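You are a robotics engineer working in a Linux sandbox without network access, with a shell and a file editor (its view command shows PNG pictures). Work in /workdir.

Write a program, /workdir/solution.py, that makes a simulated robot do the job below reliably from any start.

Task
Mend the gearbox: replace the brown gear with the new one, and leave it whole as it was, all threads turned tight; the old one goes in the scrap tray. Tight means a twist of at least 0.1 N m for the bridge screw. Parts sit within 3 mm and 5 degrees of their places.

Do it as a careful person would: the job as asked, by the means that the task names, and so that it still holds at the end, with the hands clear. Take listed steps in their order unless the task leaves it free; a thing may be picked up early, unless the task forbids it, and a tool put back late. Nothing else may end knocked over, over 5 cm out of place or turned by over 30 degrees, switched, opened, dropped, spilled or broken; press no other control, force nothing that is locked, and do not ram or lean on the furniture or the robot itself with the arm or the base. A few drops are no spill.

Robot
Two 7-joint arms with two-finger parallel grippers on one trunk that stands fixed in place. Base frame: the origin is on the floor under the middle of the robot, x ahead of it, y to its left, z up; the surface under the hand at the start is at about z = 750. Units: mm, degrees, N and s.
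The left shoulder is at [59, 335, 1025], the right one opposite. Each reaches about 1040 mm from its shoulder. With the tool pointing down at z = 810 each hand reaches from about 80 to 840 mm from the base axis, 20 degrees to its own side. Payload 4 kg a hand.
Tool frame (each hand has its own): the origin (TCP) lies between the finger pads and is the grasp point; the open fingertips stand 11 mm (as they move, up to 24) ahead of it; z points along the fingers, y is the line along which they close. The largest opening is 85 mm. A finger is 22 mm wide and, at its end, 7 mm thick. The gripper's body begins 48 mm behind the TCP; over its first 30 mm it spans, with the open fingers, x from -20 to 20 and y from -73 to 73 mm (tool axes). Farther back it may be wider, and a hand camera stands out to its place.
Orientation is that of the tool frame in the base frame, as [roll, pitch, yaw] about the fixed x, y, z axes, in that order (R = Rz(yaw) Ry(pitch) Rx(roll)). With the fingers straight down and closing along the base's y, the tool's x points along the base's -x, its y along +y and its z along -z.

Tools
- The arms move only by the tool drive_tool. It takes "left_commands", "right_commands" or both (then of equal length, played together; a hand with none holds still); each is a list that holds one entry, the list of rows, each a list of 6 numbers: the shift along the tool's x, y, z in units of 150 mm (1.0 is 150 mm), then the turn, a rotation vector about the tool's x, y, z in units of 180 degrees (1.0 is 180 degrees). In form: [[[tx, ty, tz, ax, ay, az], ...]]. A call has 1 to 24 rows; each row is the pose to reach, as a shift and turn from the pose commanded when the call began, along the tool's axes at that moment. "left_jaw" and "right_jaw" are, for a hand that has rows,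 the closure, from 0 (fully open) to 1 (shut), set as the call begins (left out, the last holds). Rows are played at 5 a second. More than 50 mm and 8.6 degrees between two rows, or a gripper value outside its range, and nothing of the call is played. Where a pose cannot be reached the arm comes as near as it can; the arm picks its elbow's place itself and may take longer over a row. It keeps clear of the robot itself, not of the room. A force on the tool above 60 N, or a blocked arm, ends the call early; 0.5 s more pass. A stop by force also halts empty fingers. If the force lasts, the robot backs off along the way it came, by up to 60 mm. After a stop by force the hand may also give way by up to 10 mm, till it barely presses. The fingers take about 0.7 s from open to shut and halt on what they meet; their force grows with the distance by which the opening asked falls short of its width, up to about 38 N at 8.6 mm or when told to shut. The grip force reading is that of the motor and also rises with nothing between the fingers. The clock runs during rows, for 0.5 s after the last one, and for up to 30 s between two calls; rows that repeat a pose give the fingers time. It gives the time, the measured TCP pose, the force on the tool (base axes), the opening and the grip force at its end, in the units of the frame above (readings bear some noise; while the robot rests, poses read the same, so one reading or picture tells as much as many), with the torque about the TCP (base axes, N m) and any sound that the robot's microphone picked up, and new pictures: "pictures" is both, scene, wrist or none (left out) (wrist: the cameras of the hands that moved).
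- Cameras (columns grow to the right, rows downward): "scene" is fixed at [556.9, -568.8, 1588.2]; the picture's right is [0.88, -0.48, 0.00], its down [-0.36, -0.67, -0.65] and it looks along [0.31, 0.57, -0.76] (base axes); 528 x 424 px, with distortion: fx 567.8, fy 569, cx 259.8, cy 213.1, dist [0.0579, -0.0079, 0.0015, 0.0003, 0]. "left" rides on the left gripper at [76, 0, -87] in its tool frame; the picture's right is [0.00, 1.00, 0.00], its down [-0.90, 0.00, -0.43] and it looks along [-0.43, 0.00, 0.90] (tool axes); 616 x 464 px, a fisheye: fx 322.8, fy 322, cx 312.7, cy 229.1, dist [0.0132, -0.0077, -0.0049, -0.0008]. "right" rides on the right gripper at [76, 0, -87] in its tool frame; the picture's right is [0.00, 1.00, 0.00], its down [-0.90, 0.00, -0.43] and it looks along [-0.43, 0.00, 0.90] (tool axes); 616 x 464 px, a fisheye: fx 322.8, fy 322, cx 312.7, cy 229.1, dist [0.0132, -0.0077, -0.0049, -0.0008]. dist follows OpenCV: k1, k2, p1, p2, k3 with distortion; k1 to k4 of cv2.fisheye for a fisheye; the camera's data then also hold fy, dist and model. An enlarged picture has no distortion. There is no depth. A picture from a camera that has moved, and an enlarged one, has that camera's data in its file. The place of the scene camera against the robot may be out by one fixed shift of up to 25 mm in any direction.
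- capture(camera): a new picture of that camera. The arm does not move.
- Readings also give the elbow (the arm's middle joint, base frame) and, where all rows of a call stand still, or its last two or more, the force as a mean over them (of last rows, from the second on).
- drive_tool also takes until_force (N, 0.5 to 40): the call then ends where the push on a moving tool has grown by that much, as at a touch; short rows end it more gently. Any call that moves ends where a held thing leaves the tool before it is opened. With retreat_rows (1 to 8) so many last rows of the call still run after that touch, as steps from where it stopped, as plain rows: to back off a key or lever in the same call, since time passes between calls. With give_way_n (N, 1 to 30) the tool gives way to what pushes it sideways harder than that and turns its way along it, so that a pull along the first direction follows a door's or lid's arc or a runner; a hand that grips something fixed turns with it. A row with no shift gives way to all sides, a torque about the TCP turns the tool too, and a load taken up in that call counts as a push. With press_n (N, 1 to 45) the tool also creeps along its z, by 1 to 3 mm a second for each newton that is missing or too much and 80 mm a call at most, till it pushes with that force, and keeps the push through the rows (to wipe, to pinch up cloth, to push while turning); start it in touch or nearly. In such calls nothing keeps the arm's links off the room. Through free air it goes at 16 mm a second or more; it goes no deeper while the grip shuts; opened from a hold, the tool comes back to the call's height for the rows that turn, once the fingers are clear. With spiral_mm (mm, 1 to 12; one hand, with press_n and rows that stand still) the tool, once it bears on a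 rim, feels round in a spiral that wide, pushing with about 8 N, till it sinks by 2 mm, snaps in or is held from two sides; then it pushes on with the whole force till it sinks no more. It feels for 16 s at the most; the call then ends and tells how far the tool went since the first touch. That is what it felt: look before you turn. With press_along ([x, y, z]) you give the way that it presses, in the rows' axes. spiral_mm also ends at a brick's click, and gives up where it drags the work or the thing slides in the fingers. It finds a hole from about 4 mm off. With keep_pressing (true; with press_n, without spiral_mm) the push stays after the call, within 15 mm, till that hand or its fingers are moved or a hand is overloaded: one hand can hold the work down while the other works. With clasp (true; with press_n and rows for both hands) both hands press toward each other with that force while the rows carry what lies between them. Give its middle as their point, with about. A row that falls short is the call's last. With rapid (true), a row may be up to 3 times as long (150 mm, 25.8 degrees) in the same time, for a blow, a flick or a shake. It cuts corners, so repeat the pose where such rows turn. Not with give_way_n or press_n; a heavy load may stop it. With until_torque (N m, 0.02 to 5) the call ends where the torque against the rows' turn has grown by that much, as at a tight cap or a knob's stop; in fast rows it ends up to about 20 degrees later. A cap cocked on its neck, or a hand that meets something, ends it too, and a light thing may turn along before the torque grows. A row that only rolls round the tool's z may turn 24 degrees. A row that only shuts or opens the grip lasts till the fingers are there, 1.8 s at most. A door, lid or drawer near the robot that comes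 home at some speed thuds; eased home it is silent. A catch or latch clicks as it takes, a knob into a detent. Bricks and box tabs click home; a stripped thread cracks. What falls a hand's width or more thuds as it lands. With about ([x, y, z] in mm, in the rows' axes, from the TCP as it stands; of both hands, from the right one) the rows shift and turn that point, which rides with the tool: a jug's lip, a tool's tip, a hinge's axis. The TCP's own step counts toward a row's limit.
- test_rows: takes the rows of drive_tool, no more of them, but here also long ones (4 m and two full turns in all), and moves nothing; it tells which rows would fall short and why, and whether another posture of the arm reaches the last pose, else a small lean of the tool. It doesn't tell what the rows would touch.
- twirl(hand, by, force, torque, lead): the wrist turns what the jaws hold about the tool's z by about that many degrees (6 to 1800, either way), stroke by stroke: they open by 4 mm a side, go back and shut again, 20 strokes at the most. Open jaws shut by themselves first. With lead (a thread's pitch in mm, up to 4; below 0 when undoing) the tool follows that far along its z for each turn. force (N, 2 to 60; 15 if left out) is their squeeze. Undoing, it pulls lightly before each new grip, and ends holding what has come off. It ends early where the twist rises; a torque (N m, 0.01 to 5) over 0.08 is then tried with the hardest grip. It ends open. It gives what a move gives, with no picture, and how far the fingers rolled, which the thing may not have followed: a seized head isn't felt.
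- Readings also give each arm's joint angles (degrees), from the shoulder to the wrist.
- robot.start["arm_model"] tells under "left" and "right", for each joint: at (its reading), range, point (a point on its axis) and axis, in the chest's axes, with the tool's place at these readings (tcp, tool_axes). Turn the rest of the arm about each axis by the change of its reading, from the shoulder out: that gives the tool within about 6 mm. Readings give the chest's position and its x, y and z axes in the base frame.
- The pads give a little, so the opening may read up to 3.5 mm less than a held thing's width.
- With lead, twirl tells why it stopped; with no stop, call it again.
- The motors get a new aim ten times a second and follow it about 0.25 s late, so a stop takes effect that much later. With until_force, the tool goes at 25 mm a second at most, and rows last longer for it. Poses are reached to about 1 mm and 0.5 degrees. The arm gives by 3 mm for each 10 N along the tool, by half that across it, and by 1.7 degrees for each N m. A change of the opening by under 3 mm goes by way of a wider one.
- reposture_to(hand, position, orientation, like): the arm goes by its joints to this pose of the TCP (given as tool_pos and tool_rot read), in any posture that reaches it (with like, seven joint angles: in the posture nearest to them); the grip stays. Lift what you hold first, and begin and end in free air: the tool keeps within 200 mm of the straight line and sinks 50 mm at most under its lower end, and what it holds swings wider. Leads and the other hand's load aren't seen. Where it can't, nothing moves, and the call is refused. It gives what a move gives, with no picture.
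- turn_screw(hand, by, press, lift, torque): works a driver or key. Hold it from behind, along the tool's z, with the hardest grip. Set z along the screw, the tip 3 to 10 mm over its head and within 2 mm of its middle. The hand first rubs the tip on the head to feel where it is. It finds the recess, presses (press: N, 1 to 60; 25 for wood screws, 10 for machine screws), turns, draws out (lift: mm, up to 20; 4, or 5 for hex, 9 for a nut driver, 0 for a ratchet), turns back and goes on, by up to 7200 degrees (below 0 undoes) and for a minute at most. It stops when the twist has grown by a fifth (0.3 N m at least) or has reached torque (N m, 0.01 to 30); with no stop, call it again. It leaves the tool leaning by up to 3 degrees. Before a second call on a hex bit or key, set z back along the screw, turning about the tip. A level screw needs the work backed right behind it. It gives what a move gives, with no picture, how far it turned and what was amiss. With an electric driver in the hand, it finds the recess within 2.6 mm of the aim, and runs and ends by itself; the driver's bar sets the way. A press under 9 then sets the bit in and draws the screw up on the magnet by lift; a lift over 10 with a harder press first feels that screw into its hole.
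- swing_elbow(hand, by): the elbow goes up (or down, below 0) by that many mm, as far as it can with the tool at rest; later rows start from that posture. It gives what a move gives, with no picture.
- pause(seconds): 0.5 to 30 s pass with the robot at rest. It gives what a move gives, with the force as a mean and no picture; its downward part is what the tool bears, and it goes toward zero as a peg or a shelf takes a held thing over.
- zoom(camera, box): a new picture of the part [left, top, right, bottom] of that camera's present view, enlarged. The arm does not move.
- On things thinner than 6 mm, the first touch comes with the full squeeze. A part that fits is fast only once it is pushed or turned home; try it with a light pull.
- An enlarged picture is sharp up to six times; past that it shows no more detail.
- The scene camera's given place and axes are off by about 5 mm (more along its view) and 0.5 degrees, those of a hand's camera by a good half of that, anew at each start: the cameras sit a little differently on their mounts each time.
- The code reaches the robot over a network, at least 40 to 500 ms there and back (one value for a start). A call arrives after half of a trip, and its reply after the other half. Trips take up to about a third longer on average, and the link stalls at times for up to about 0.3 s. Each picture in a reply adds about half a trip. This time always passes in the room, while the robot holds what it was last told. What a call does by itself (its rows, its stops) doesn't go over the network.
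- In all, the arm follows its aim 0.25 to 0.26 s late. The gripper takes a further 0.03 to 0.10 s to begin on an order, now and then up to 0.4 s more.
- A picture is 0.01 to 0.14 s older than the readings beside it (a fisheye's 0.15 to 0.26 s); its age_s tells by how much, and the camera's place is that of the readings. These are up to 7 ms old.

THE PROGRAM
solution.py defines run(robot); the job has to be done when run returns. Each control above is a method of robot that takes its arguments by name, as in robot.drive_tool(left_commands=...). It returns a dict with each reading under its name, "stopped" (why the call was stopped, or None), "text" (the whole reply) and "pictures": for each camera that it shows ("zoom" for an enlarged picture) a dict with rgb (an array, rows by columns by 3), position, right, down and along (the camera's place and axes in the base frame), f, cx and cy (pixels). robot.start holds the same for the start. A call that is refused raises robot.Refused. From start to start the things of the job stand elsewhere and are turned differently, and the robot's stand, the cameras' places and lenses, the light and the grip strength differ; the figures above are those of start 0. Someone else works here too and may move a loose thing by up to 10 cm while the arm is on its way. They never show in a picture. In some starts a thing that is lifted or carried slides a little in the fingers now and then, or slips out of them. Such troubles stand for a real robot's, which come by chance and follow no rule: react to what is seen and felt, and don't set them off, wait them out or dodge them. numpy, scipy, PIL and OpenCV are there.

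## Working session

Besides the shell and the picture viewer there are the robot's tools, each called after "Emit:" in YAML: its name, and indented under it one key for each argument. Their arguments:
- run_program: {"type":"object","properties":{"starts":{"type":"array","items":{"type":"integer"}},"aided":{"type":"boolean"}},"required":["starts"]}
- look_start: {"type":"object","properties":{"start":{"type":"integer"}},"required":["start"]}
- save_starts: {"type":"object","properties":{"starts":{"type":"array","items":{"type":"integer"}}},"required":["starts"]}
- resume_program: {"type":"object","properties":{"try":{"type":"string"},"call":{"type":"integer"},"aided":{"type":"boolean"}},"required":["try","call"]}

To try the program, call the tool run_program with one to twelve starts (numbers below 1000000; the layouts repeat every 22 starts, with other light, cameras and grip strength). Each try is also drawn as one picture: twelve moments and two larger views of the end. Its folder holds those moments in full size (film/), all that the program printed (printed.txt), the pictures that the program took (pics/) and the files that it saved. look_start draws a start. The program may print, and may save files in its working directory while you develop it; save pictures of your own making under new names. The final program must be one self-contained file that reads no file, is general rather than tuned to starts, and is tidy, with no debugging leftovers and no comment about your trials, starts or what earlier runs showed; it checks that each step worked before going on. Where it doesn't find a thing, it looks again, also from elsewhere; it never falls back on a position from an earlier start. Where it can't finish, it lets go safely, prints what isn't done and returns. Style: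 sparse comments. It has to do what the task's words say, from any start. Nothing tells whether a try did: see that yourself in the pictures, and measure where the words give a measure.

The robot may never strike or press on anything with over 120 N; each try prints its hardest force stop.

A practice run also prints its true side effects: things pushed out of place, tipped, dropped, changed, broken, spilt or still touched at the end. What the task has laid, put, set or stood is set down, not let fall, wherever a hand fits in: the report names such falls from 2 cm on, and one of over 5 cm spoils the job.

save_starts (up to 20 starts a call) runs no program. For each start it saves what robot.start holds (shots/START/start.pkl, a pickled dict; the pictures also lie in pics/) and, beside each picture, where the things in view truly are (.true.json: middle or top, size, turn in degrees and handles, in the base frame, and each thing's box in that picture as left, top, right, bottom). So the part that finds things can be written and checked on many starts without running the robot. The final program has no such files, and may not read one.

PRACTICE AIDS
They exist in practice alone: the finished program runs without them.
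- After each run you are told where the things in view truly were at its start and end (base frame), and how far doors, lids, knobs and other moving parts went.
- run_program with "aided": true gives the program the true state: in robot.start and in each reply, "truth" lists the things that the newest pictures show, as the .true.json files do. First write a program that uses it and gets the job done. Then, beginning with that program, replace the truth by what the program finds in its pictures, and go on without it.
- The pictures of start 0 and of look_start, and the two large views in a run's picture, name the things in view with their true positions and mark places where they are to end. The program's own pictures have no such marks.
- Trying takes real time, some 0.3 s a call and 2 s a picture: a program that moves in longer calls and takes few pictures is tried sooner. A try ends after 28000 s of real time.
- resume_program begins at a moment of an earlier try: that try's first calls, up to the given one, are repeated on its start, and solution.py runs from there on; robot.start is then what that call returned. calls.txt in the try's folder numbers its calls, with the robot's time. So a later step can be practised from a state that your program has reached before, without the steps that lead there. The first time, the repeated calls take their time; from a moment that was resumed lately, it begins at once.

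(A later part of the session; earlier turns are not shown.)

```bash
cd /workdir && cat src/a_geom.py src/b_arm.py
```

```text
import cv2
import numpy as np
from scipy.spatial.transform import Rotation

UP = np.array([0.0, 0.0, 1.0])
WRIST = 309.5  # from the TCP back to the wrist
REACH = 727.0  # from the shoulder to the wrist
CAMERA = np.array([76.4, 0.0, -86.7])  # a hand camera's nominal place in the tool frame
TABLE = 750.0
CLEAR = 910.0  # TCP height at which a held part passes over the gearbox


def turn(rotvec):
    return Rotation.from_rotvec(rotvec, degrees=True).as_matrix()


def rotvec(R):
    return Rotation.from_matrix(R).as_rotvec(degrees=True)


def unit(v):
    return np.asarray(v, float) / np.maximum(np.linalg.norm(v, axis=-1, keepdims=True), 1e-9)


def wrap(angle, period=360.0):
    return (angle + period / 2) % period - period / 2


def bearing(v):
    return float(np.degrees(np.arctan2(v[1], v[0])))


def swing(axis):
    """The shortest turn, as a rotation vector, that takes UP to axis."""
    across = np.cross(UP, axis)
    return unit(across) * np.degrees(np.arctan2(np.linalg.norm(across), axis[2]))


class Pose:
    def __init__(self, p=(0, 0, 0), R=np.eye(3)):
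        self.p, self.R = np.array(p, float), np.array(R, float)

    @staticmethod
    def level(p, yaw):
        return Pose(p, turn(UP * yaw))

    def __matmul__(self, other):
        return Pose(self.at(other.p), self.R @ other.R)

    def at(self, points):
        return np.asarray(points, float) @ self.R.T + self.p

    def inv(self):
        return Pose(-self.R.T @ self.p, self.R.T)

    def moved(self, shift, by=(0, 0, 0)):
        """Shifted, and turned about its own origin, both in base axes."""
        return Pose(self.p + shift, turn(by) @ self.R)

    @property
    def tilt(self):
        return float(np.linalg.norm(swing(self.R[:, 2])))

    @property
    def yaw(self):
        return bearing(turn(-swing(self.R[:, 2])) @ self.R[:, 0])
class Mishap(Exception):
    """A step went wrong in a way that another try may mend."""


def attitude(heading, lean=0.0, towards=None):
    """Fingers down, the camera on the side of heading, the fingertips leant that way (or towards another bearing)."""
    leaning = turn(UP * (heading if towards is None else towards)) @ [0, -lean, 0]
    return turn(leaning) @ turn(UP * heading) @ np.diag([1.0, -1.0, -1.0])


def heading_of(R):
    return bearing(turn(-swing(-R[:, 2])) @ R[:, 0])


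class Arm:
    """One arm. Rows count from the commanded pose, which is not reported, so aim keeps track of it."""

    def __init__(self, robot, name):
        self.robot, self.name, self.side = robot, name, 1 if name == "left" else -1
        start = robot.start
        self.read(start)
        self.aim, self.doubt = self.tool, 0.1
        self.box = None  # the gearbox's pose by this arm's own readings
        self.load = self.held = None  # the part in the fingers, and its pose in the tool's frame
        self.lens = start["pictures"][name]
        self.mount = np.zeros(6)
        self.camera = Pose(CAMERA, self.tool.R.T @ View.pose_of(self.lens).R)
        self.offsets = []  # of the pictures' camera places against the tool's readings
        joints = np.array(start["arm_model"][name]["point"])
        self.shoulder = np.array(start["chest position"]) + [joints[0, 0], joints[0, 1], joints[1, 2]]

    def read(self, reply):
        def value(key):
            return np.array(reply[f"{self.name}_{key}"], float)

        self.tool = Pose(value("tool_pos"), Rotation.from_euler("xyz", value("tool_rot"), degrees=True).as_matrix())
        self.force, self.torque = value("ft_force"), value("ft_torque")
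        self.gap, self.joints = float(value("finger_gap")), value("joint angles")
        self.wrist = self.joints[6]
        self.stopped = reply["stopped"]

    def stretch(self, pose):
        return float(np.linalg.norm(pose.at([0, 0, -WRIST]) - self.shoulder))

    def reaches(self, pose):
        return self.stretch(pose) < REACH

    def within_reach(self, pose):
        inward = unit((self.shoulder - pose.at([0, 0, -WRIST])) * [1, 1, 0])
        return pose.moved(1.1 * max(self.stretch(pose) - REACH, 0) * inward)

    def outward(self, point):
        return bearing(point - self.shoulder)

    def play(self, rows, gap=None, **options):
        """Rows of shift (mm) and turn (degrees) in the tool's axes; tells whether they were played to the end."""
        rows = np.array(rows, float)
        order = {f"{self.name}_commands": [(rows / [150, 150, 150, 180, 180, 180]).tolist()]}
        if gap is not None:
            order[f"{self.name}_jaw"] = float(np.clip(1 - gap / 85, 0, 1))
        reply = self.robot.drive_tool(**order, **options)
        self.read(reply)
        short = bool(self.stopped) or "out of reach" in reply["text"]
        if short:
            path = np.vstack([np.zeros(6), rows])
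            path = np.concatenate([np.linspace(a, b, 40) for a, b in zip(path, path[1:])])
            got = self.aim.inv() @ self.tool
            askew = (Rotation.from_rotvec(path[:, 3:], degrees=True).inv() * Rotation.from_matrix(got.R)).magnitude()
            rows = path[[np.argmin(((path[:, :3] - got.p) ** 2).sum(1) + (60 * askew) ** 2)]]
            self.doubt += 0.5
        self.aim = self.aim @ Pose(rows[-1, :3], turn(rows[-1, 3:]))
        off, askew = self.tool.p - self.aim.p, rotvec(self.tool.R @ self.aim.R.T)
        if "press_n" in options or np.linalg.norm(self.force) < 3 and max(np.linalg.norm(off) / 4, np.linalg.norm(askew) / 2) > 1:
            self.aim, self.doubt = self.tool, 0.5
        elif not short and np.linalg.norm(self.force) < 2.5 and np.linalg.norm(rows[-1, :3]) > 8:
            gain = self.doubt / (self.doubt + 0.5)
            self.aim, self.doubt = self.aim.moved(gain * off, gain * askew), (1 - gain) * self.doubt + 0.02
        if self.load is not None and gap is None and self.gap < self.load.width - 6:
            part, self.load = self.load, None
            raise Mishap(f"the {part.name} slipped out of the fingers")
        if self.stopped and "until_force" not in options and "until_torque" not in options:
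            raise Mishap(self.stopped)
        return not short

    def follow(self, way, gap=None, **options):
        for i in range(0, len(way), 24):
            rows = [self.aim.inv() @ p for p in way[i:i + 24]]
            if not self.play([np.r_[r.p, rotvec(r.R)] for r in rows], gap, **options):
                return False
        return True

    def go(self, pose, gap=None, step=45.0, rest=0, **options):
        """Along a straight line, rolling the way that the wrist allows; rest is a number of still rows at the end."""
        first, last = (np.r_[p.p, swing(-p.R[:, 2])[:2], heading_of(p.R)] for p in (self.aim, pose))
        roll = wrap(last[5] - first[5])
        last[5] = first[5] + min((roll, roll - 360, roll + 360), key=lambda r: max(abs(self.wrist - self.side * r), 175))
        count = int(max(1, np.ceil(np.linalg.norm((last - first)[:3]) / step), np.ceil(np.linalg.norm((last - first)[3:]) / 7.5)))
        way = [Pose(w[:3], turn([w[3], w[4], 0]) @ attitude(w[5])) for w in np.linspace(first, last, count + 1)[1:]]
        return self.follow(way + way[-1:] * rest, gap, **options)

    def carry(self, place, step=30.0, per_row=6.0, rest=0, **options):
        """Move the load along a straight line, turning it about its own origin."""
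        start = self.aim @ self.held
        shift, by = place.p - start.p, rotvec(place.R @ start.R.T)
        count = int(max(1, np.ceil(np.linalg.norm(shift) / step), np.ceil(np.linalg.norm(by) / per_row)))
        shares = np.r_[np.linspace(0, 1, count + 1)[1:], np.ones(rest)]
        return self.follow([start.moved(k * shift, k * by) @ self.held.inv() for k in shares], **options)

    def pitch(self, lean):
        """Change between fingers down and fingers ahead, high above the work, by the joints."""
        out = self.outward(self.aim.p)
        stand = np.r_[self.shoulder[:2], 1090] + turn(UP * out) @ [560, 0, 0]
        self.go(self.within_reach(self.aim.moved(UP * max(1000 - self.aim.p[2], 40))))
        self.go(Pose(stand, attitude(out, 74 if self.level else 0)))
        self.aim = Pose(stand, attitude(out, lean))
        try:
            self.read(self.robot.reposture_to(
                hand=self.name, position=stand.tolist(), like=[out + 35 * self.side, 35, 0, 90, 0, 90 - 2 * lean, 0],
                orientation=Rotation.from_matrix(self.aim.R).as_euler("xyz", degrees=True).tolist()))
        except self.robot.Refused as refusal:
            self.aim = self.tool
            raise Mishap(str(refusal))

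    @property
    def level(self):
        return self.aim.R[2, 2] > -0.45

    def shift(self, by, **options):
        return self.go(self.aim.moved(by), **options)

    def jaw(self, gap):
        self.play(np.zeros((1, 6)), gap)

    def roll(self, angle, sink=0.0, gap=None, per_row=24.0, rest=0, **options):
        """About the tool's z and along it, once the fingers have had time to take their new opening."""
        share = np.linspace(0, 1, int(np.ceil(abs(angle) / per_row)) + 1)[1:]
        share = np.r_[np.zeros(0 if gap is None else 3), share, np.ones(rest)]
        return self.play(np.outer(share, [0, 0, sink, 0, 0, angle]), gap, **options)

    def settle(self, pose):
        """Go there, and wait a little if the arm still stands beside it."""
        self.go(pose, rest=2)
        for _ in range(3):
            if np.linalg.norm((self.tool.p - pose.p)[:2]) > 0.7:
                self.go(pose, rest=1)

    def travel(self, pose, gap=None, rest=0):
        """Up, across above the work, and down."""
        if self.level:
            self.pitch(0)
        if np.linalg.norm((pose.p - self.aim.p)[:2]) > 15 or np.linalg.norm(rotvec(pose.R @ self.aim.R.T)) > 10:
            if self.aim.p[2] < CLEAR - 3:
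                self.go(self.within_reach(self.aim.moved(UP * (CLEAR - self.aim.p[2]))))
            if pose.p[2] < CLEAR - 3:
                self.go(self.within_reach(pose.moved(UP * (CLEAR - pose.p[2]))), gap)
        return self.go(pose, gap, rest=rest)

    def close_on(self, part):
        self.play(np.zeros((3, 6)), 0)
        if abs(self.gap - part.width) > 2.5:
            self.jaw(part.width + 12)
            raise Mishap(f"the fingers missed the {part.name}")
        self.load = part

    def release(self):
        width, self.load = self.gap, None
        self.play(np.zeros((2, 6)), width + 9)

    def park(self):
        home = Pose((330, 480 * self.side, 1000), attitude(10 * self.side, 10))
        if np.linalg.norm(home.p - self.aim.p) > 10:
            self.travel(home)

    def viewpoint(self, point, distance, heading=0.0, lean=25.0, towards=None):
        """The pose that shows a point just beyond the fingertips, leant further where the reach asks for it."""
        sight = self.camera.at(distance * unit([0, -0.12, 1]))
        away = turn(UP * self.outward(point)) @ [0, -1, 0]
        for more in range(0, 60, 3):
            R = turn(away * more) @ attitude(heading, lean, towards)
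            pose = Pose(point - R @ sight, R)
            if self.reaches(pose):
                break
        return pose

    def view(self, picture):
        told = View.pose_of(picture)
        self.offsets.append(told.p - self.tool.at(CAMERA))
        told = told.moved(-np.median(self.offsets, axis=0))
        return View(picture, told, self.mount, told @ self.camera.inv(), self.gap)

    def capture(self):
        return self.view(self.robot.capture(camera=self.name)["pictures"][self.name])

    def zoom(self, point, half):
        """An enlarged picture of what lies within half (mm) of a point."""
        wide = View(self.lens, self.tool @ self.camera, self.mount)
        height, width = wide.rgb.shape[:2]
        size = np.clip(self.lens["f"] * np.arctan(half / np.linalg.norm(point - wide.told.p)), 20, height / 2 - 1)
        u = np.clip(wide.project(point), size, [width - size, height - size])
        box = [int(v) for v in np.r_[u - size, u + size]]
        return self.view(self.robot.zoom(camera=self.name, box=box)["pictures"]["zoom"])

    def look(self, point, half, distance, *stance):
        self.travel(self.viewpoint(point, distance, *stance), 85 if self.load is None else None, rest=2)
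        return self.zoom(point, half)
```

```bash
cd /workdir && cat src/c_vision.py src/d_parts.py
```

```text
class View:
    """A picture with its camera; mount is the camera's error (shift, turn) in its own axes."""

    def __init__(self, picture, told, mount, tool=None, gap=85.0):
        self.data, self.told, self.mount, self.tool, self.gap = picture, told, mount, tool, gap
        self.rgb = cv2.GaussianBlur(np.asarray(picture["rgb"], np.float32), (0, 0), 0.8)

    @staticmethod
    def pose_of(picture):
        return Pose(picture["position"], np.array([picture["right"], picture["down"], picture["along"]]).T)

    def camera(self, mount=None):
        mount = self.mount if mount is None else mount
        return self.told @ Pose(mount[:3], turn(mount[3:]))

    def project(self, points, mount=None):
        d = self.data
        c = self.camera(mount).inv().at(points)
        if d.get("model") == "fisheye":
            r = np.hypot(c[..., 0], c[..., 1]) + 1e-9
            t = np.minimum(np.arctan2(r, c[..., 2]), 1.5)
            scale = t * np.polyval(np.r_[np.array(d["dist"])[::-1], 1], t * t) / r
        else:
            scale = 1 / np.maximum(c[..., 2], 1e-3)
            if d.get("model") == "radial":
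                r2 = np.minimum((c[..., 0] ** 2 + c[..., 1] ** 2) * scale ** 2, 1.5)
                scale = scale * (1 + d["dist"][0] * r2 + d["dist"][1] * r2 ** 2)
        return c[..., :2] * scale[..., None] * [d["f"], d.get("fy", d["f"])] + [d["cx"], d["cy"]]

    def sample(self, pixels):
        u = pixels.astype(np.float32)
        return cv2.remap(self.rgb, u[..., 0], u[..., 1], cv2.INTER_LINEAR, borderMode=cv2.BORDER_REPLICATE)

    def shows(self, points):
        """Which points lie within the picture and clear of the hand's own fingers."""
        u = self.project(points)
        h, w = self.rgb.shape[:2]
        ok = (u[..., 0] > 4) & (u[..., 0] < w - 5) & (u[..., 1] > 4) & (u[..., 1] < h - 5)
        if self.tool is not None:
            back = self.tool.inv()
            eye, p = back.at(self.camera().p), back.at(points)
            for low, high in hand_boxes(self.gap):
                a, b = (low - eye) / (p - eye + 1e-9), (high - eye) / (p - eye + 1e-9)
                enter, leave = np.minimum(a, b).max(-1), np.maximum(a, b).min(-1)
                ok &= ~((enter < leave) & (enter < 1) & (leave > 0))
        return ok

    def plan(self, plane, half, step):
        """The picture laid on a plane's x-y square: points, colours and what is really seen."""
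        axis = np.arange(-half, half + step / 2, step)
        points = plane.at(np.stack(np.meshgrid(axis, axis, [0.0], indexing="ij"), -1)[:, :, 0])
        return points, self.sample(self.project(points)), self.shows(points)


def tip_reach(gap):
    """How far the fingertips stand ahead of the TCP."""
    return float(np.sqrt(57.15 ** 2 - (gap / 2 - 4.9) ** 2) - 33.0)


def hand_boxes(gap):
    g, end = gap / 2, tip_reach(gap)
    boxes = [((-40, -75, -140), (22, 75, -55))]
    for s in (1, -1):
        for x, y0, y1, z0, z1 in ((12, -0.7, 8.5, -39, 0.7), (9, 5, 15, -39, -3), (15, 1, 27, -70, -30)):
            ys = sorted((s * (g + y0), s * (g + y1)))
            boxes.append(((-x, ys[0], end + z0), (x, ys[1], end + z1)))
    return [(np.array(a, float), np.array(b, float)) for a, b in boxes]


def hand_points(gap):
    grids = [np.meshgrid(*(np.linspace(a, b, 6) for a, b in zip(low, high))) for low, high in hand_boxes(gap)]
    return np.concatenate([np.stack(g, -1).reshape(-1, 3) for g in grids])


def stations_along(corners, step=None, count=None):
    """Evenly spaced places on a closed polygon, as the index of a side and the share of the way along it."""
    length = np.linalg.norm(np.roll(corners, -1, 0) - corners, axis=1)
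    ends = np.cumsum(length)
    count = count or int(round(ends[-1] / step))
    s = (np.arange(count) + 0.5) * ends[-1] / count
    i = np.searchsorted(ends, s)
    return i, (1 - (ends[i] - s) / length[i])[:, None]


class Rim:
    """Points on a closed level edge of a part, with their outward normals.

    tint weighs the colours so that the inside is the brighter side; without it any step in colour counts.
    Where the wall under the edge faces the camera, the edge is taken depth lower, or left out if depth is None.
    """

    def __init__(self, corners, z, step, tint=None, depth=0.0, hole=False):
        corners = np.c_[corners, np.full(len(corners), float(z))]
        i, share = stations_along(corners, step)
        side = (np.roll(corners, -1, 0) - corners)[i]
        self.points, self.tangents = corners[i] + share * side, unit(side)
        self.normals = np.cross(self.tangents, UP) * (-1 if hole else 1)
        self.tint, self.depth = tint, depth

    def seen_from(self, eye):
        facing = ((eye - self.points) * self.normals).sum(1) > 0
        if self.depth is None:
            return self.points[~facing], self.normals[~facing], self.tangents[~facing]
        return self.points - np.outer(facing * self.depth, UP), self.normals, self.tangents


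class Outline:
    """The outline of a round, convex piece about the z axis, given by (z, radius) pairs; it serves like a rim."""

    def __init__(self, profile, tint=None):
        self.points = np.vstack([np.c_[circle(radius), np.full(72, z)] for z, radius in profile])
        self.tint = tint

    def seen_from(self, eye):
        middle = self.points.mean(0)
        rays = (self.points - eye) @ turn(swing(unit(middle - eye)))
        flat = rays[:, :2] / rays[:, 2:] * np.linalg.norm(middle - eye)
        hull = cv2.convexHull(flat.astype(np.float32), returnPoints=False).ravel()
        i, share = stations_along(flat[hull], count=60)
        side = (self.points[np.roll(hull, -1)] - self.points[hull])[i]
        points = self.points[hull[i]] + share * side
        return points, unit(points - middle), unit(side)


def circle(radius, x=0.0, y=0.0):
    t = np.linspace(0, 2 * np.pi, 72, endpoint=False)
    return np.c_[x + radius * np.cos(t), y + radius * np.sin(t)]


def rounded(wide, long, radius):
    t = np.radians(np.linspace(0, 90, 9))
    return np.vstack([np.c_[sx * (wide / 2 - radius) + radius * np.cos(t + k * np.pi / 2),
                            sy * (long / 2 - radius) + radius * np.sin(t + k * np.pi / 2)]
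                      for k, (sx, sy) in enumerate(((1, 1), (-1, 1), (-1, -1), (1, -1)))])


def cog(teeth, flank, phase=0.0):
    """A gear's outline from (radius, half width) pairs, root to tip."""
    r, w = np.array(flank, float).T
    t = np.arcsin(w / r)
    t = (np.r_[-t, t[::-1]] + np.radians(phase) + 2 * np.pi / teeth * np.arange(teeth)[:, None]).ravel()
    r = np.tile(np.r_[r, r[::-1]], teeth)
    return np.c_[r * np.cos(t), r * np.sin(t)]


class Shape:
    """Rims, and the upright cylinders (x, y, radius, bottom, top) that may hide them."""

    def __init__(self, rims, cylinders=()):
        self.rims, self.cylinders = list(rims), list(cylinders)

    def hides(self, points, eye):
        out = np.zeros(len(points), bool)
        ray = eye - points
        for x, y, radius, bottom, top in self.cylinders:
            lo, hi = np.sort([np.clip((z - points[:, 2]) / (ray[:, 2] + 1e-9), 0, 1) for z in (bottom, top)], axis=0)
            off = points[:, :2] - [x, y]
            t = np.clip(-(off * ray[:, :2]).sum(1) / ((ray[:, :2] ** 2).sum(1) + 1e-9), lo, hi)
            own = (np.linalg.norm(off, axis=1) < radius) & (points[:, 2] > bottom - 0.1)
            crossed = (np.linalg.norm(off + t[:, None] * ray[:, :2], axis=1) < radius) & (lo < hi)
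            out |= crossed & (points[:, 2] < top - 0.5) & ~own
        return out

    def distance(self, points):
        return min(np.maximum(np.hypot(points[:, 0] - x, points[:, 1] - y) - radius, points[:, 2] - top).min()
                   for x, y, radius, _, top in self.cylinders)


def find_edges(view, shape, pose, reach, mount=None, others=()):
    """For each visible rim point: the point, the normal in the picture (mm per pixel), the edge's pixel, a weight."""
    camera = view.camera(mount).p
    eye = pose.inv().at(camera)
    found = [(np.zeros((0, 3)), np.zeros((0, 2)), np.zeros((0, 2)), np.zeros(0))]
    for rim in shape.rims:
        local, normals, tangents = rim.seen_from(eye)
        ok = view.shows(pose.at(local)) & ~shape.hides(local, eye)
        for other, place in others:
            ok &= ~other.hides((place.inv() @ pose).at(local), place.inv().at(camera))
        if not ok.any():
            continue
        local, normals, tangents = local[ok], normals[ok], tangents[ok]
        u = view.project(pose.at(local), mount)
        tangent = view.project(pose.at(local + 0.1 * tangents), mount) - u
        n = unit(np.c_[tangent[:, 1], -tangent[:, 0]])
        n *= np.sign(((view.project(pose.at(local + 0.1 * normals), mount) - u) * n).sum(1))[:, None]
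        per_mm = view.data["f"] / np.linalg.norm(local - eye, axis=1).mean()
        span = max(reach * per_mm, 2.0)
        s = np.arange(-np.ceil(span) - 1.5, np.ceil(span) + 2, 0.5)
        profile = view.sample(u[:, None] + s[None, :, None] * n[:, None])
        step, s = profile[:, :-4] - profile[:, 4:], s[2:-2]
        edge = np.linalg.norm(step, axis=2) / 1.7 if rim.tint is None else np.maximum(step @ rim.tint, 0)
        peak = (edge[:, 1:-1] >= edge[:, :-2]) & (edge[:, 1:-1] > edge[:, 2:])
        merit = peak * np.sqrt(edge[:, 1:-1]) * np.exp(-(s[1:-1] / span) ** 2)
        k, i = merit.argmax(1) + 1, np.arange(len(u))
        a, b, c = edge[i, k - 1], edge[i, k], edge[i, k + 1]
        offset = s[k] + 0.25 * np.clip((a - c) / np.minimum(a - 2 * b + c, -1e-9), -1, 1)
        found.append((local, n / per_mm, u + offset[:, None] * n, (merit.max(1) > 0) * b ** 2 / (b ** 2 + 5.0 ** 2)))
    return tuple(np.concatenate(part) for part in zip(*found))


def fit(views, shape, pose, slack, reaches=(2.5, 1.8, 1.2, 0.8, 0.6, 0.5, 0.4), mount_slack=None, others=()):
    """Draw a part's rims onto the edges in the pictures; gives its pose, the share of rim found, and the mount.

    slack is how far (mm, degrees; base axes) each of the pose's six numbers is likely to be out.
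    """
    sigma = np.r_[slack, np.zeros(6) if mount_slack is None else mount_slack].astype(float)
    free = np.flatnonzero(sigma)
    x = np.zeros(12)

    def state(x):
        return pose.moved(x[:3], x[3:6]), x[6:] + views[0].mount if mount_slack is not None else None

    def misfit(x):
        here, mount = state(x)
        return np.concatenate([((v.project(here.at(e[0]), mount) - e[2]) * e[1]).sum(1) for v, e in zip(views, edges)])

    for reach in reaches:
        edges = [find_edges(v, shape, state(x)[0], reach, state(x)[1], others) for v in views]
        weight = np.concatenate([e[3] for e in edges])
        if len(weight) < 12:
            return pose, 0.0, None
        r = misfit(x)
        J = np.stack([(misfit(x + 0.02 * np.eye(12)[i]) - r) / 0.02 for i in free], 1)
        dx = np.zeros(len(free))
        for _ in range(6):
            w = weight / (1 + ((r + J @ dx) / (0.4 * reach)) ** 2) / max(reach, 0.5) ** 2
            dx = np.linalg.solve(J.T @ (J * w[:, None]) + np.diag(sigma[free] ** -2),
                                 -J.T @ (w * r) - x[free] / sigma[free] ** 2)
        x[free] += dx
    share = float((weight * np.exp(-(misfit(x) / 0.35) ** 2)).mean())
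    return state(x)[0], share, state(x)[1]
# The gearbox's own frame: origin in the middle of the bridge's top, y along the bridge towards the motor.
SCREWS = (72.0, -72.0)
MOTOR_SHAFT, MIDDLE_AXLE, OUTPUT_AXLE = 44.0, 4.0, -34.0
PLATE_TOP, AXLE_TOP, BOARD_TOP = -39.0, -1.0, -91.0
PINION_FLANK = ((9.5, 1.3), (11.3, 1.5), (12.3, 1.2), (13.5, 0.55))
WHEEL_FLANK = np.array(((-2.28, 1.87), (-1.0, 1.71), (0.0, 1.36), (1.66, 0.55)))
RED, BRIGHT = np.array([1.0, -1.0, 0.0]), np.array([0.3, 0.3, 0.4])

BRIDGE = Shape(
    [Rim(rounded(21.9, 162.0, 6.3), -0.1, 2, RED, 5.2)]
    + [Rim(circle(3.2, 0, y), 0, 1, RED, hole=True) for y in (MIDDLE_AXLE, OUTPUT_AXLE)],
    [(0, y, 6.5, 0, 10) for y in SCREWS] + [(0, y, 8.5, 0, 12) for y in (21, 30, 39)]
    + [(0, y, 12.5, -6, 0) for y in range(-70, 71, 5)])
BRIDGE.name, BRIDGE.width = "bridge", 22.0
PLATE = Rim(rounded(71.7, 171.7, 5.0), PLATE_TOP - 0.2, 2, np.array([1.0, 0.0, 0.0]), None)
HEAD = Shape([Outline(((0, 5.4), (3, 5.4), (4, 4.4)), -RED)])
WHEELS = [(0, MIDDLE_AXLE, 30, -37, -29), (0, OUTPUT_AXLE, 28, -27, -19)]
GEARBOX = Shape(BRIDGE.rims + [PLATE], BRIDGE.cylinders + WHEELS)
FRAME = Shape(
    [PLATE] + [Rim(circle(3.0, 0, y), -6, 1, -RED + BRIGHT, hole=True) for y in SCREWS],
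    [(0, y, 6.5, PLATE_TOP, -6) for y in SCREWS] + [(0, MOTOR_SHAFT, 14, PLATE_TOP, -28)]
    + [(0, y, 3.5, PLATE_TOP, AXLE_TOP) for y in (MIDDLE_AXLE, OUTPUT_AXLE)])


def redness(colours):
    return (colours[..., 0] - colours[..., 1]) / (colours[..., 0] + colours[..., 1] + 10)


def blueness(colours):
    return (colours[..., 2] - colours[..., 0]) / (colours[..., 2] + colours[..., 0] + 10)


def paleness(colours):
    return np.log(np.minimum(colours[..., 0], 1.5 * colours[..., 2]) + 10)


def brownness(colours):
    return -2 * abs(redness(colours) - 0.24) - 0.5 * np.log(colours[..., 0] + 10)


class Gear(Shape):
    """A spur gear of module 2; the origin lies at the foot of its bore, with a tooth on the x axis."""

    def __init__(self, name, teeth, tint, likeness, hub, height, pinion, seat):
        self.name, self.teeth, self.tint, self.height, self.pinion = name, teeth, np.array(tint), height, pinion
        self.radius, self.face, self.likeness = teeth + 1.5, 8.0, likeness
        self.width, self.seat = 26.8 if pinion else 2 * hub, Pose(seat)
        self.wheel = Rim(cog(teeth, WHEEL_FLANK + [teeth, 0]), self.face, 1.2, self.tint, None)
        self.top = [Rim(circle(hub - 0.1), height, 0.6), Rim(circle(3.45), height, 0.5, hole=True)]
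        cylinders = [(0, 0, self.radius + 0.5, 0, self.face), (0, 0, hub, self.face, height)]
        if pinion:
            cylinders.append((0, 0, 13.6, self.face, pinion))
        super().__init__([self.wheel] + self.top, cylinders)
        self.plain = Shape(self.rims, cylinders)
        if pinion:
            self.rims.append(Rim(cog(12, PINION_FLANK), pinion, 0.9, None, None))

    def grip(self, heading, lean):
        """The tool's pose in the gear's frame, with the fingertips' low corner just above the wheel."""
        R, back = attitude(heading, lean), lean / 8
        height = self.face + 1.5 + (11 - back) * np.sin(np.radians(lean))
        return Pose(UP * height - R @ [-back, 0, tip_reach(self.width)], R)


NEW = Gear("new gear", 28, BRIGHT, paleness, 7.0, 30.0, 20.0, (0, MIDDLE_AXLE, -37))
OLD = Gear("brown gear", 28, RED, brownness, 7.0, 30.0, 20.0, (0, MIDDLE_AXLE, -37))
BLUE = Gear("blue gear", 26, (-1.0, 0.0, 1.0), blueness, 10.0, 20.0, None, (0, OUTPUT_AXLE, -27))

# The screwdriver's frame: origin in its yellow collar, where it is held, z towards the cap, x down as it lies.
TIP, CAP = -118.0, 79.0
YELLOW = np.array([0.4, 0.5, -0.9])
BIT = Shape([Outline(((TIP + 1, 0.8), (TIP + 6, 2.8), (TIP + 16, 2.8)), -BRIGHT), Outline(((TIP + 16, 3.0), (-15, 3.0)))],
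            [(0, 0, 2.7, TIP + 16.2, -15), (0, 0, 13.9, -14.8, 9), (0, 0, 14.5, 9.2, 22), (0, 0, 17.3, 22, 87)])
DRIVER = Shape(BIT.rims + [Outline(((-15, 9.5), (-13, 12.1), (-7, 13.6), (9, 12.8)), YELLOW),
                           Outline(((70, 17.0), (78, 16.6), (83, 13.5), (87, 7.0)), YELLOW)], BIT.cylinders)
DRIVER.name, DRIVER.width = "screwdriver", 27.2
DRIVER_GRIP = Pose(UP * -1 - 13.5 * attitude(0, 74)[:, 2], attitude(0, 74))


def tooth_rings(view, plane, half, teeth, tint):
    """How much each point of a plane looks like the middle of a ring of teeth; the angle is teeth times their phase."""
    points, colours, seen = view.plan(plane, half + teeth + 2, 1.0)
    image = (colours @ tint).astype(np.float32)
    image = np.clip(image - cv2.GaussianBlur(image, (0, 0), 2.0), -20, 20) * seen
    axis = np.arange(-teeth - 2, teeth + 3)
    z = axis[:, None] + 1j * axis
    ring = np.clip(2 - abs(abs(z) - teeth + 0.4), 0, 1)
    wave = ring * np.exp(1j * teeth * np.angle(z))

    def over(picture, kernel):
        return cv2.filter2D(picture, -1, kernel.astype(np.float32))[teeth + 2:-teeth - 2, teeth + 2:-teeth - 2]

    answer = over(image, wave.real) + 1j * over(image, wave.imag)
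    return points[teeth + 2:-teeth - 2, teeth + 2:-teeth - 2], answer / np.sqrt(over(image ** 2 + 4, ring) * ring.sum())


def best_ring(view, plane, half, teeth, tint):
    points, score = tooth_rings(view, plane, half, teeth, tint)
    i = np.unravel_index(abs(score).argmax(), score.shape)
    return abs(score[i]), Pose(points[i], plane.R @ turn(UP * np.degrees(np.angle(score[i])) / teeth))


def tilts(most, step=7.0):
    """Turns that spread an axis evenly over a cone."""
    return [np.zeros(3)] + [k * step * np.array([np.cos(t), np.sin(t), 0]) for k in range(1, int(most / step) + 1)
                            for t in np.arange(6 * k) * np.pi / (3 * k)]


def locate_gear(views, gear, guess, half=6.0, most=0.0, slack=(3, 3, 3, 4, 4, 4), others=()):
    """A gear's pose and the share of its rims found, from a guess up to half (mm) and most (degrees) off."""
    face = Pose(UP * gear.face)
    starts = [best_ring(views[0], (guess @ face).moved(0, by), half, gear.teeth, gear.tint) for by in tilts(most)]
    top = max(score for score, _ in starts)
    fits = [fit(views, gear.plain, ring @ face.inv(), slack, (2.0, 1.4, 1.0, 0.6), others=others)[:2]
            for score, ring in starts if score > 0.6 * top]
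    pose, share = max(fits, key=lambda f: f[1], default=(guess, 0.0))
    if gear.pinion:
        phase = (pose.inv() @ best_ring(views[0], pose @ Pose(UP * gear.pinion), 0, 12, BRIGHT)[1]).yaw
        pose = pose @ Pose.level((0, 0, 0), min(np.arange(-3, 4) * 360 / 28, key=lambda a: abs(wrap(a - phase, 30))))
    return fit(views, gear, pose, slack, (0.8, 0.6, 0.5, 0.4), others=others)[:2]


def red_oblongs(view, plane, half):
    """Red patches on a plane as (pose with y along the patch, width, length)."""
    points, colours, seen = view.plan(plane, half, 1.0)
    mask = cv2.morphologyEx(((redness(colours) > 0.42) & seen).astype(np.uint8), cv2.MORPH_OPEN, np.ones((3, 3)))
    count, labels = cv2.connectedComponents(mask)
    found = []
    for label in range(1, count):
        middle, size, angle = cv2.minAreaRect(points[labels == label][:, :2].astype(np.float32))
        if max(size) > 60:
            found.append((Pose.level((*middle, plane.p[2]), angle + 90 * (size[0] > size[1])), *sorted(size)))
    return found


def bare_board(view, plane, half):
    """A plane's points, which of them show the blue-green board, and which are seen at all."""
    points, colours, seen = view.plan(plane, half, 1.0)
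    hue = blueness(colours)
    bare = abs(hue - np.percentile(hue[seen], 80)) < 0.11
    return points, cv2.morphologyEx(bare.astype(np.uint8), cv2.MORPH_CLOSE, np.ones((5, 5))) > 0, seen


def find_rests(view, plane, half):
    """The middle between the two bars that the bridge is laid on."""
    points, bare, seen = bare_board(view, plane, half)
    x, y = np.abs(np.mgrid[-23:24, -61:62])
    bars = (x <= 15) & (abs(y - 50) <= 3)
    around = (x <= 23) & (abs(y - 50) <= 11) & ~((x <= 18) & (abs(y - 50) <= 6))
    match = np.minimum(*(cv2.filter2D((where & seen).astype(np.float32), -1, (kernel / kernel.sum()).astype(np.float32),
                                      borderType=cv2.BORDER_CONSTANT) for where, kernel in ((~bare, bars), (bare, around))))
    return points[match > match.max() - 0.03].mean(0) if match.max() > 0.65 else None


def gear_candidates(view, plane, half, gear):
    """Where a gear may lie, the likeliest place first."""
    points, rings = tooth_rings(view, plane, half, gear.teeth, gear.tint)
    _, colours, seen = view.plan(plane, half, 1.0)
    likeness = gear.likeness(colours).astype(np.float32)
    r = np.hypot(*np.mgrid[-40:41, -40:41])
    inner, outer = ((abs(r - at) < 3).astype(np.float32) for at in (gear.teeth - 7, gear.teeth + 7))
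    inside, outside = (cv2.filter2D(likeness, -1, k / k.sum()) for k in (inner, outer))
    spread = np.sqrt(np.maximum(cv2.filter2D(likeness ** 2, -1, inner / inner.sum()) - inside ** 2, 0))
    score = (np.clip(inside - outside - spread, -0.3, 0.4) + cv2.dilate(abs(rings), np.ones((3, 3)))) * seen
    places = []
    while len(places) < 3 and score.max() > 0.33:
        places.append(points[np.unravel_index(score.argmax(), score.shape)])
        score[np.linalg.norm(points - places[-1], axis=2) < 30] = 0
    return places


def driver_guesses(view, plane, half):
    """How the screwdriver may lie: two yellow spots with its dark handle between them."""
    points, colours, seen = view.plan(plane, half, 2.0)
    yellow = cv2.GaussianBlur(((colours[..., :2].min(2) - colours[..., 2]) * seen).astype(np.float32), (0, 0), 1.5)
    headings, scores = np.arange(0, 180, 4), []
    for heading in headings:
        def at(*places):
            steps = np.round(np.array(places) @ turn(UP * heading)[:2, :2].T / 2).astype(int)
            return np.array([np.roll(yellow, -step, (0, 1)) for step in steps])

        around = at((41, 25), (41, -25), (-41, 25), (-41, -25)).mean(0)
        scores.append(at((41, 0), (-41, 0)).min(0) - (at((-15, 0), (0, 0), (15, 0)).max(0) + around) / 2)
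    k, *i = np.unravel_index(np.argmax(scores), np.shape(scores))
    lying = Pose((41 - CAP, 0, -1), turn([0, 86.5, 0]))
    return [Pose.level(points[tuple(i)], headings[k] + flip) @ lying for flip in (0, 180)]
```

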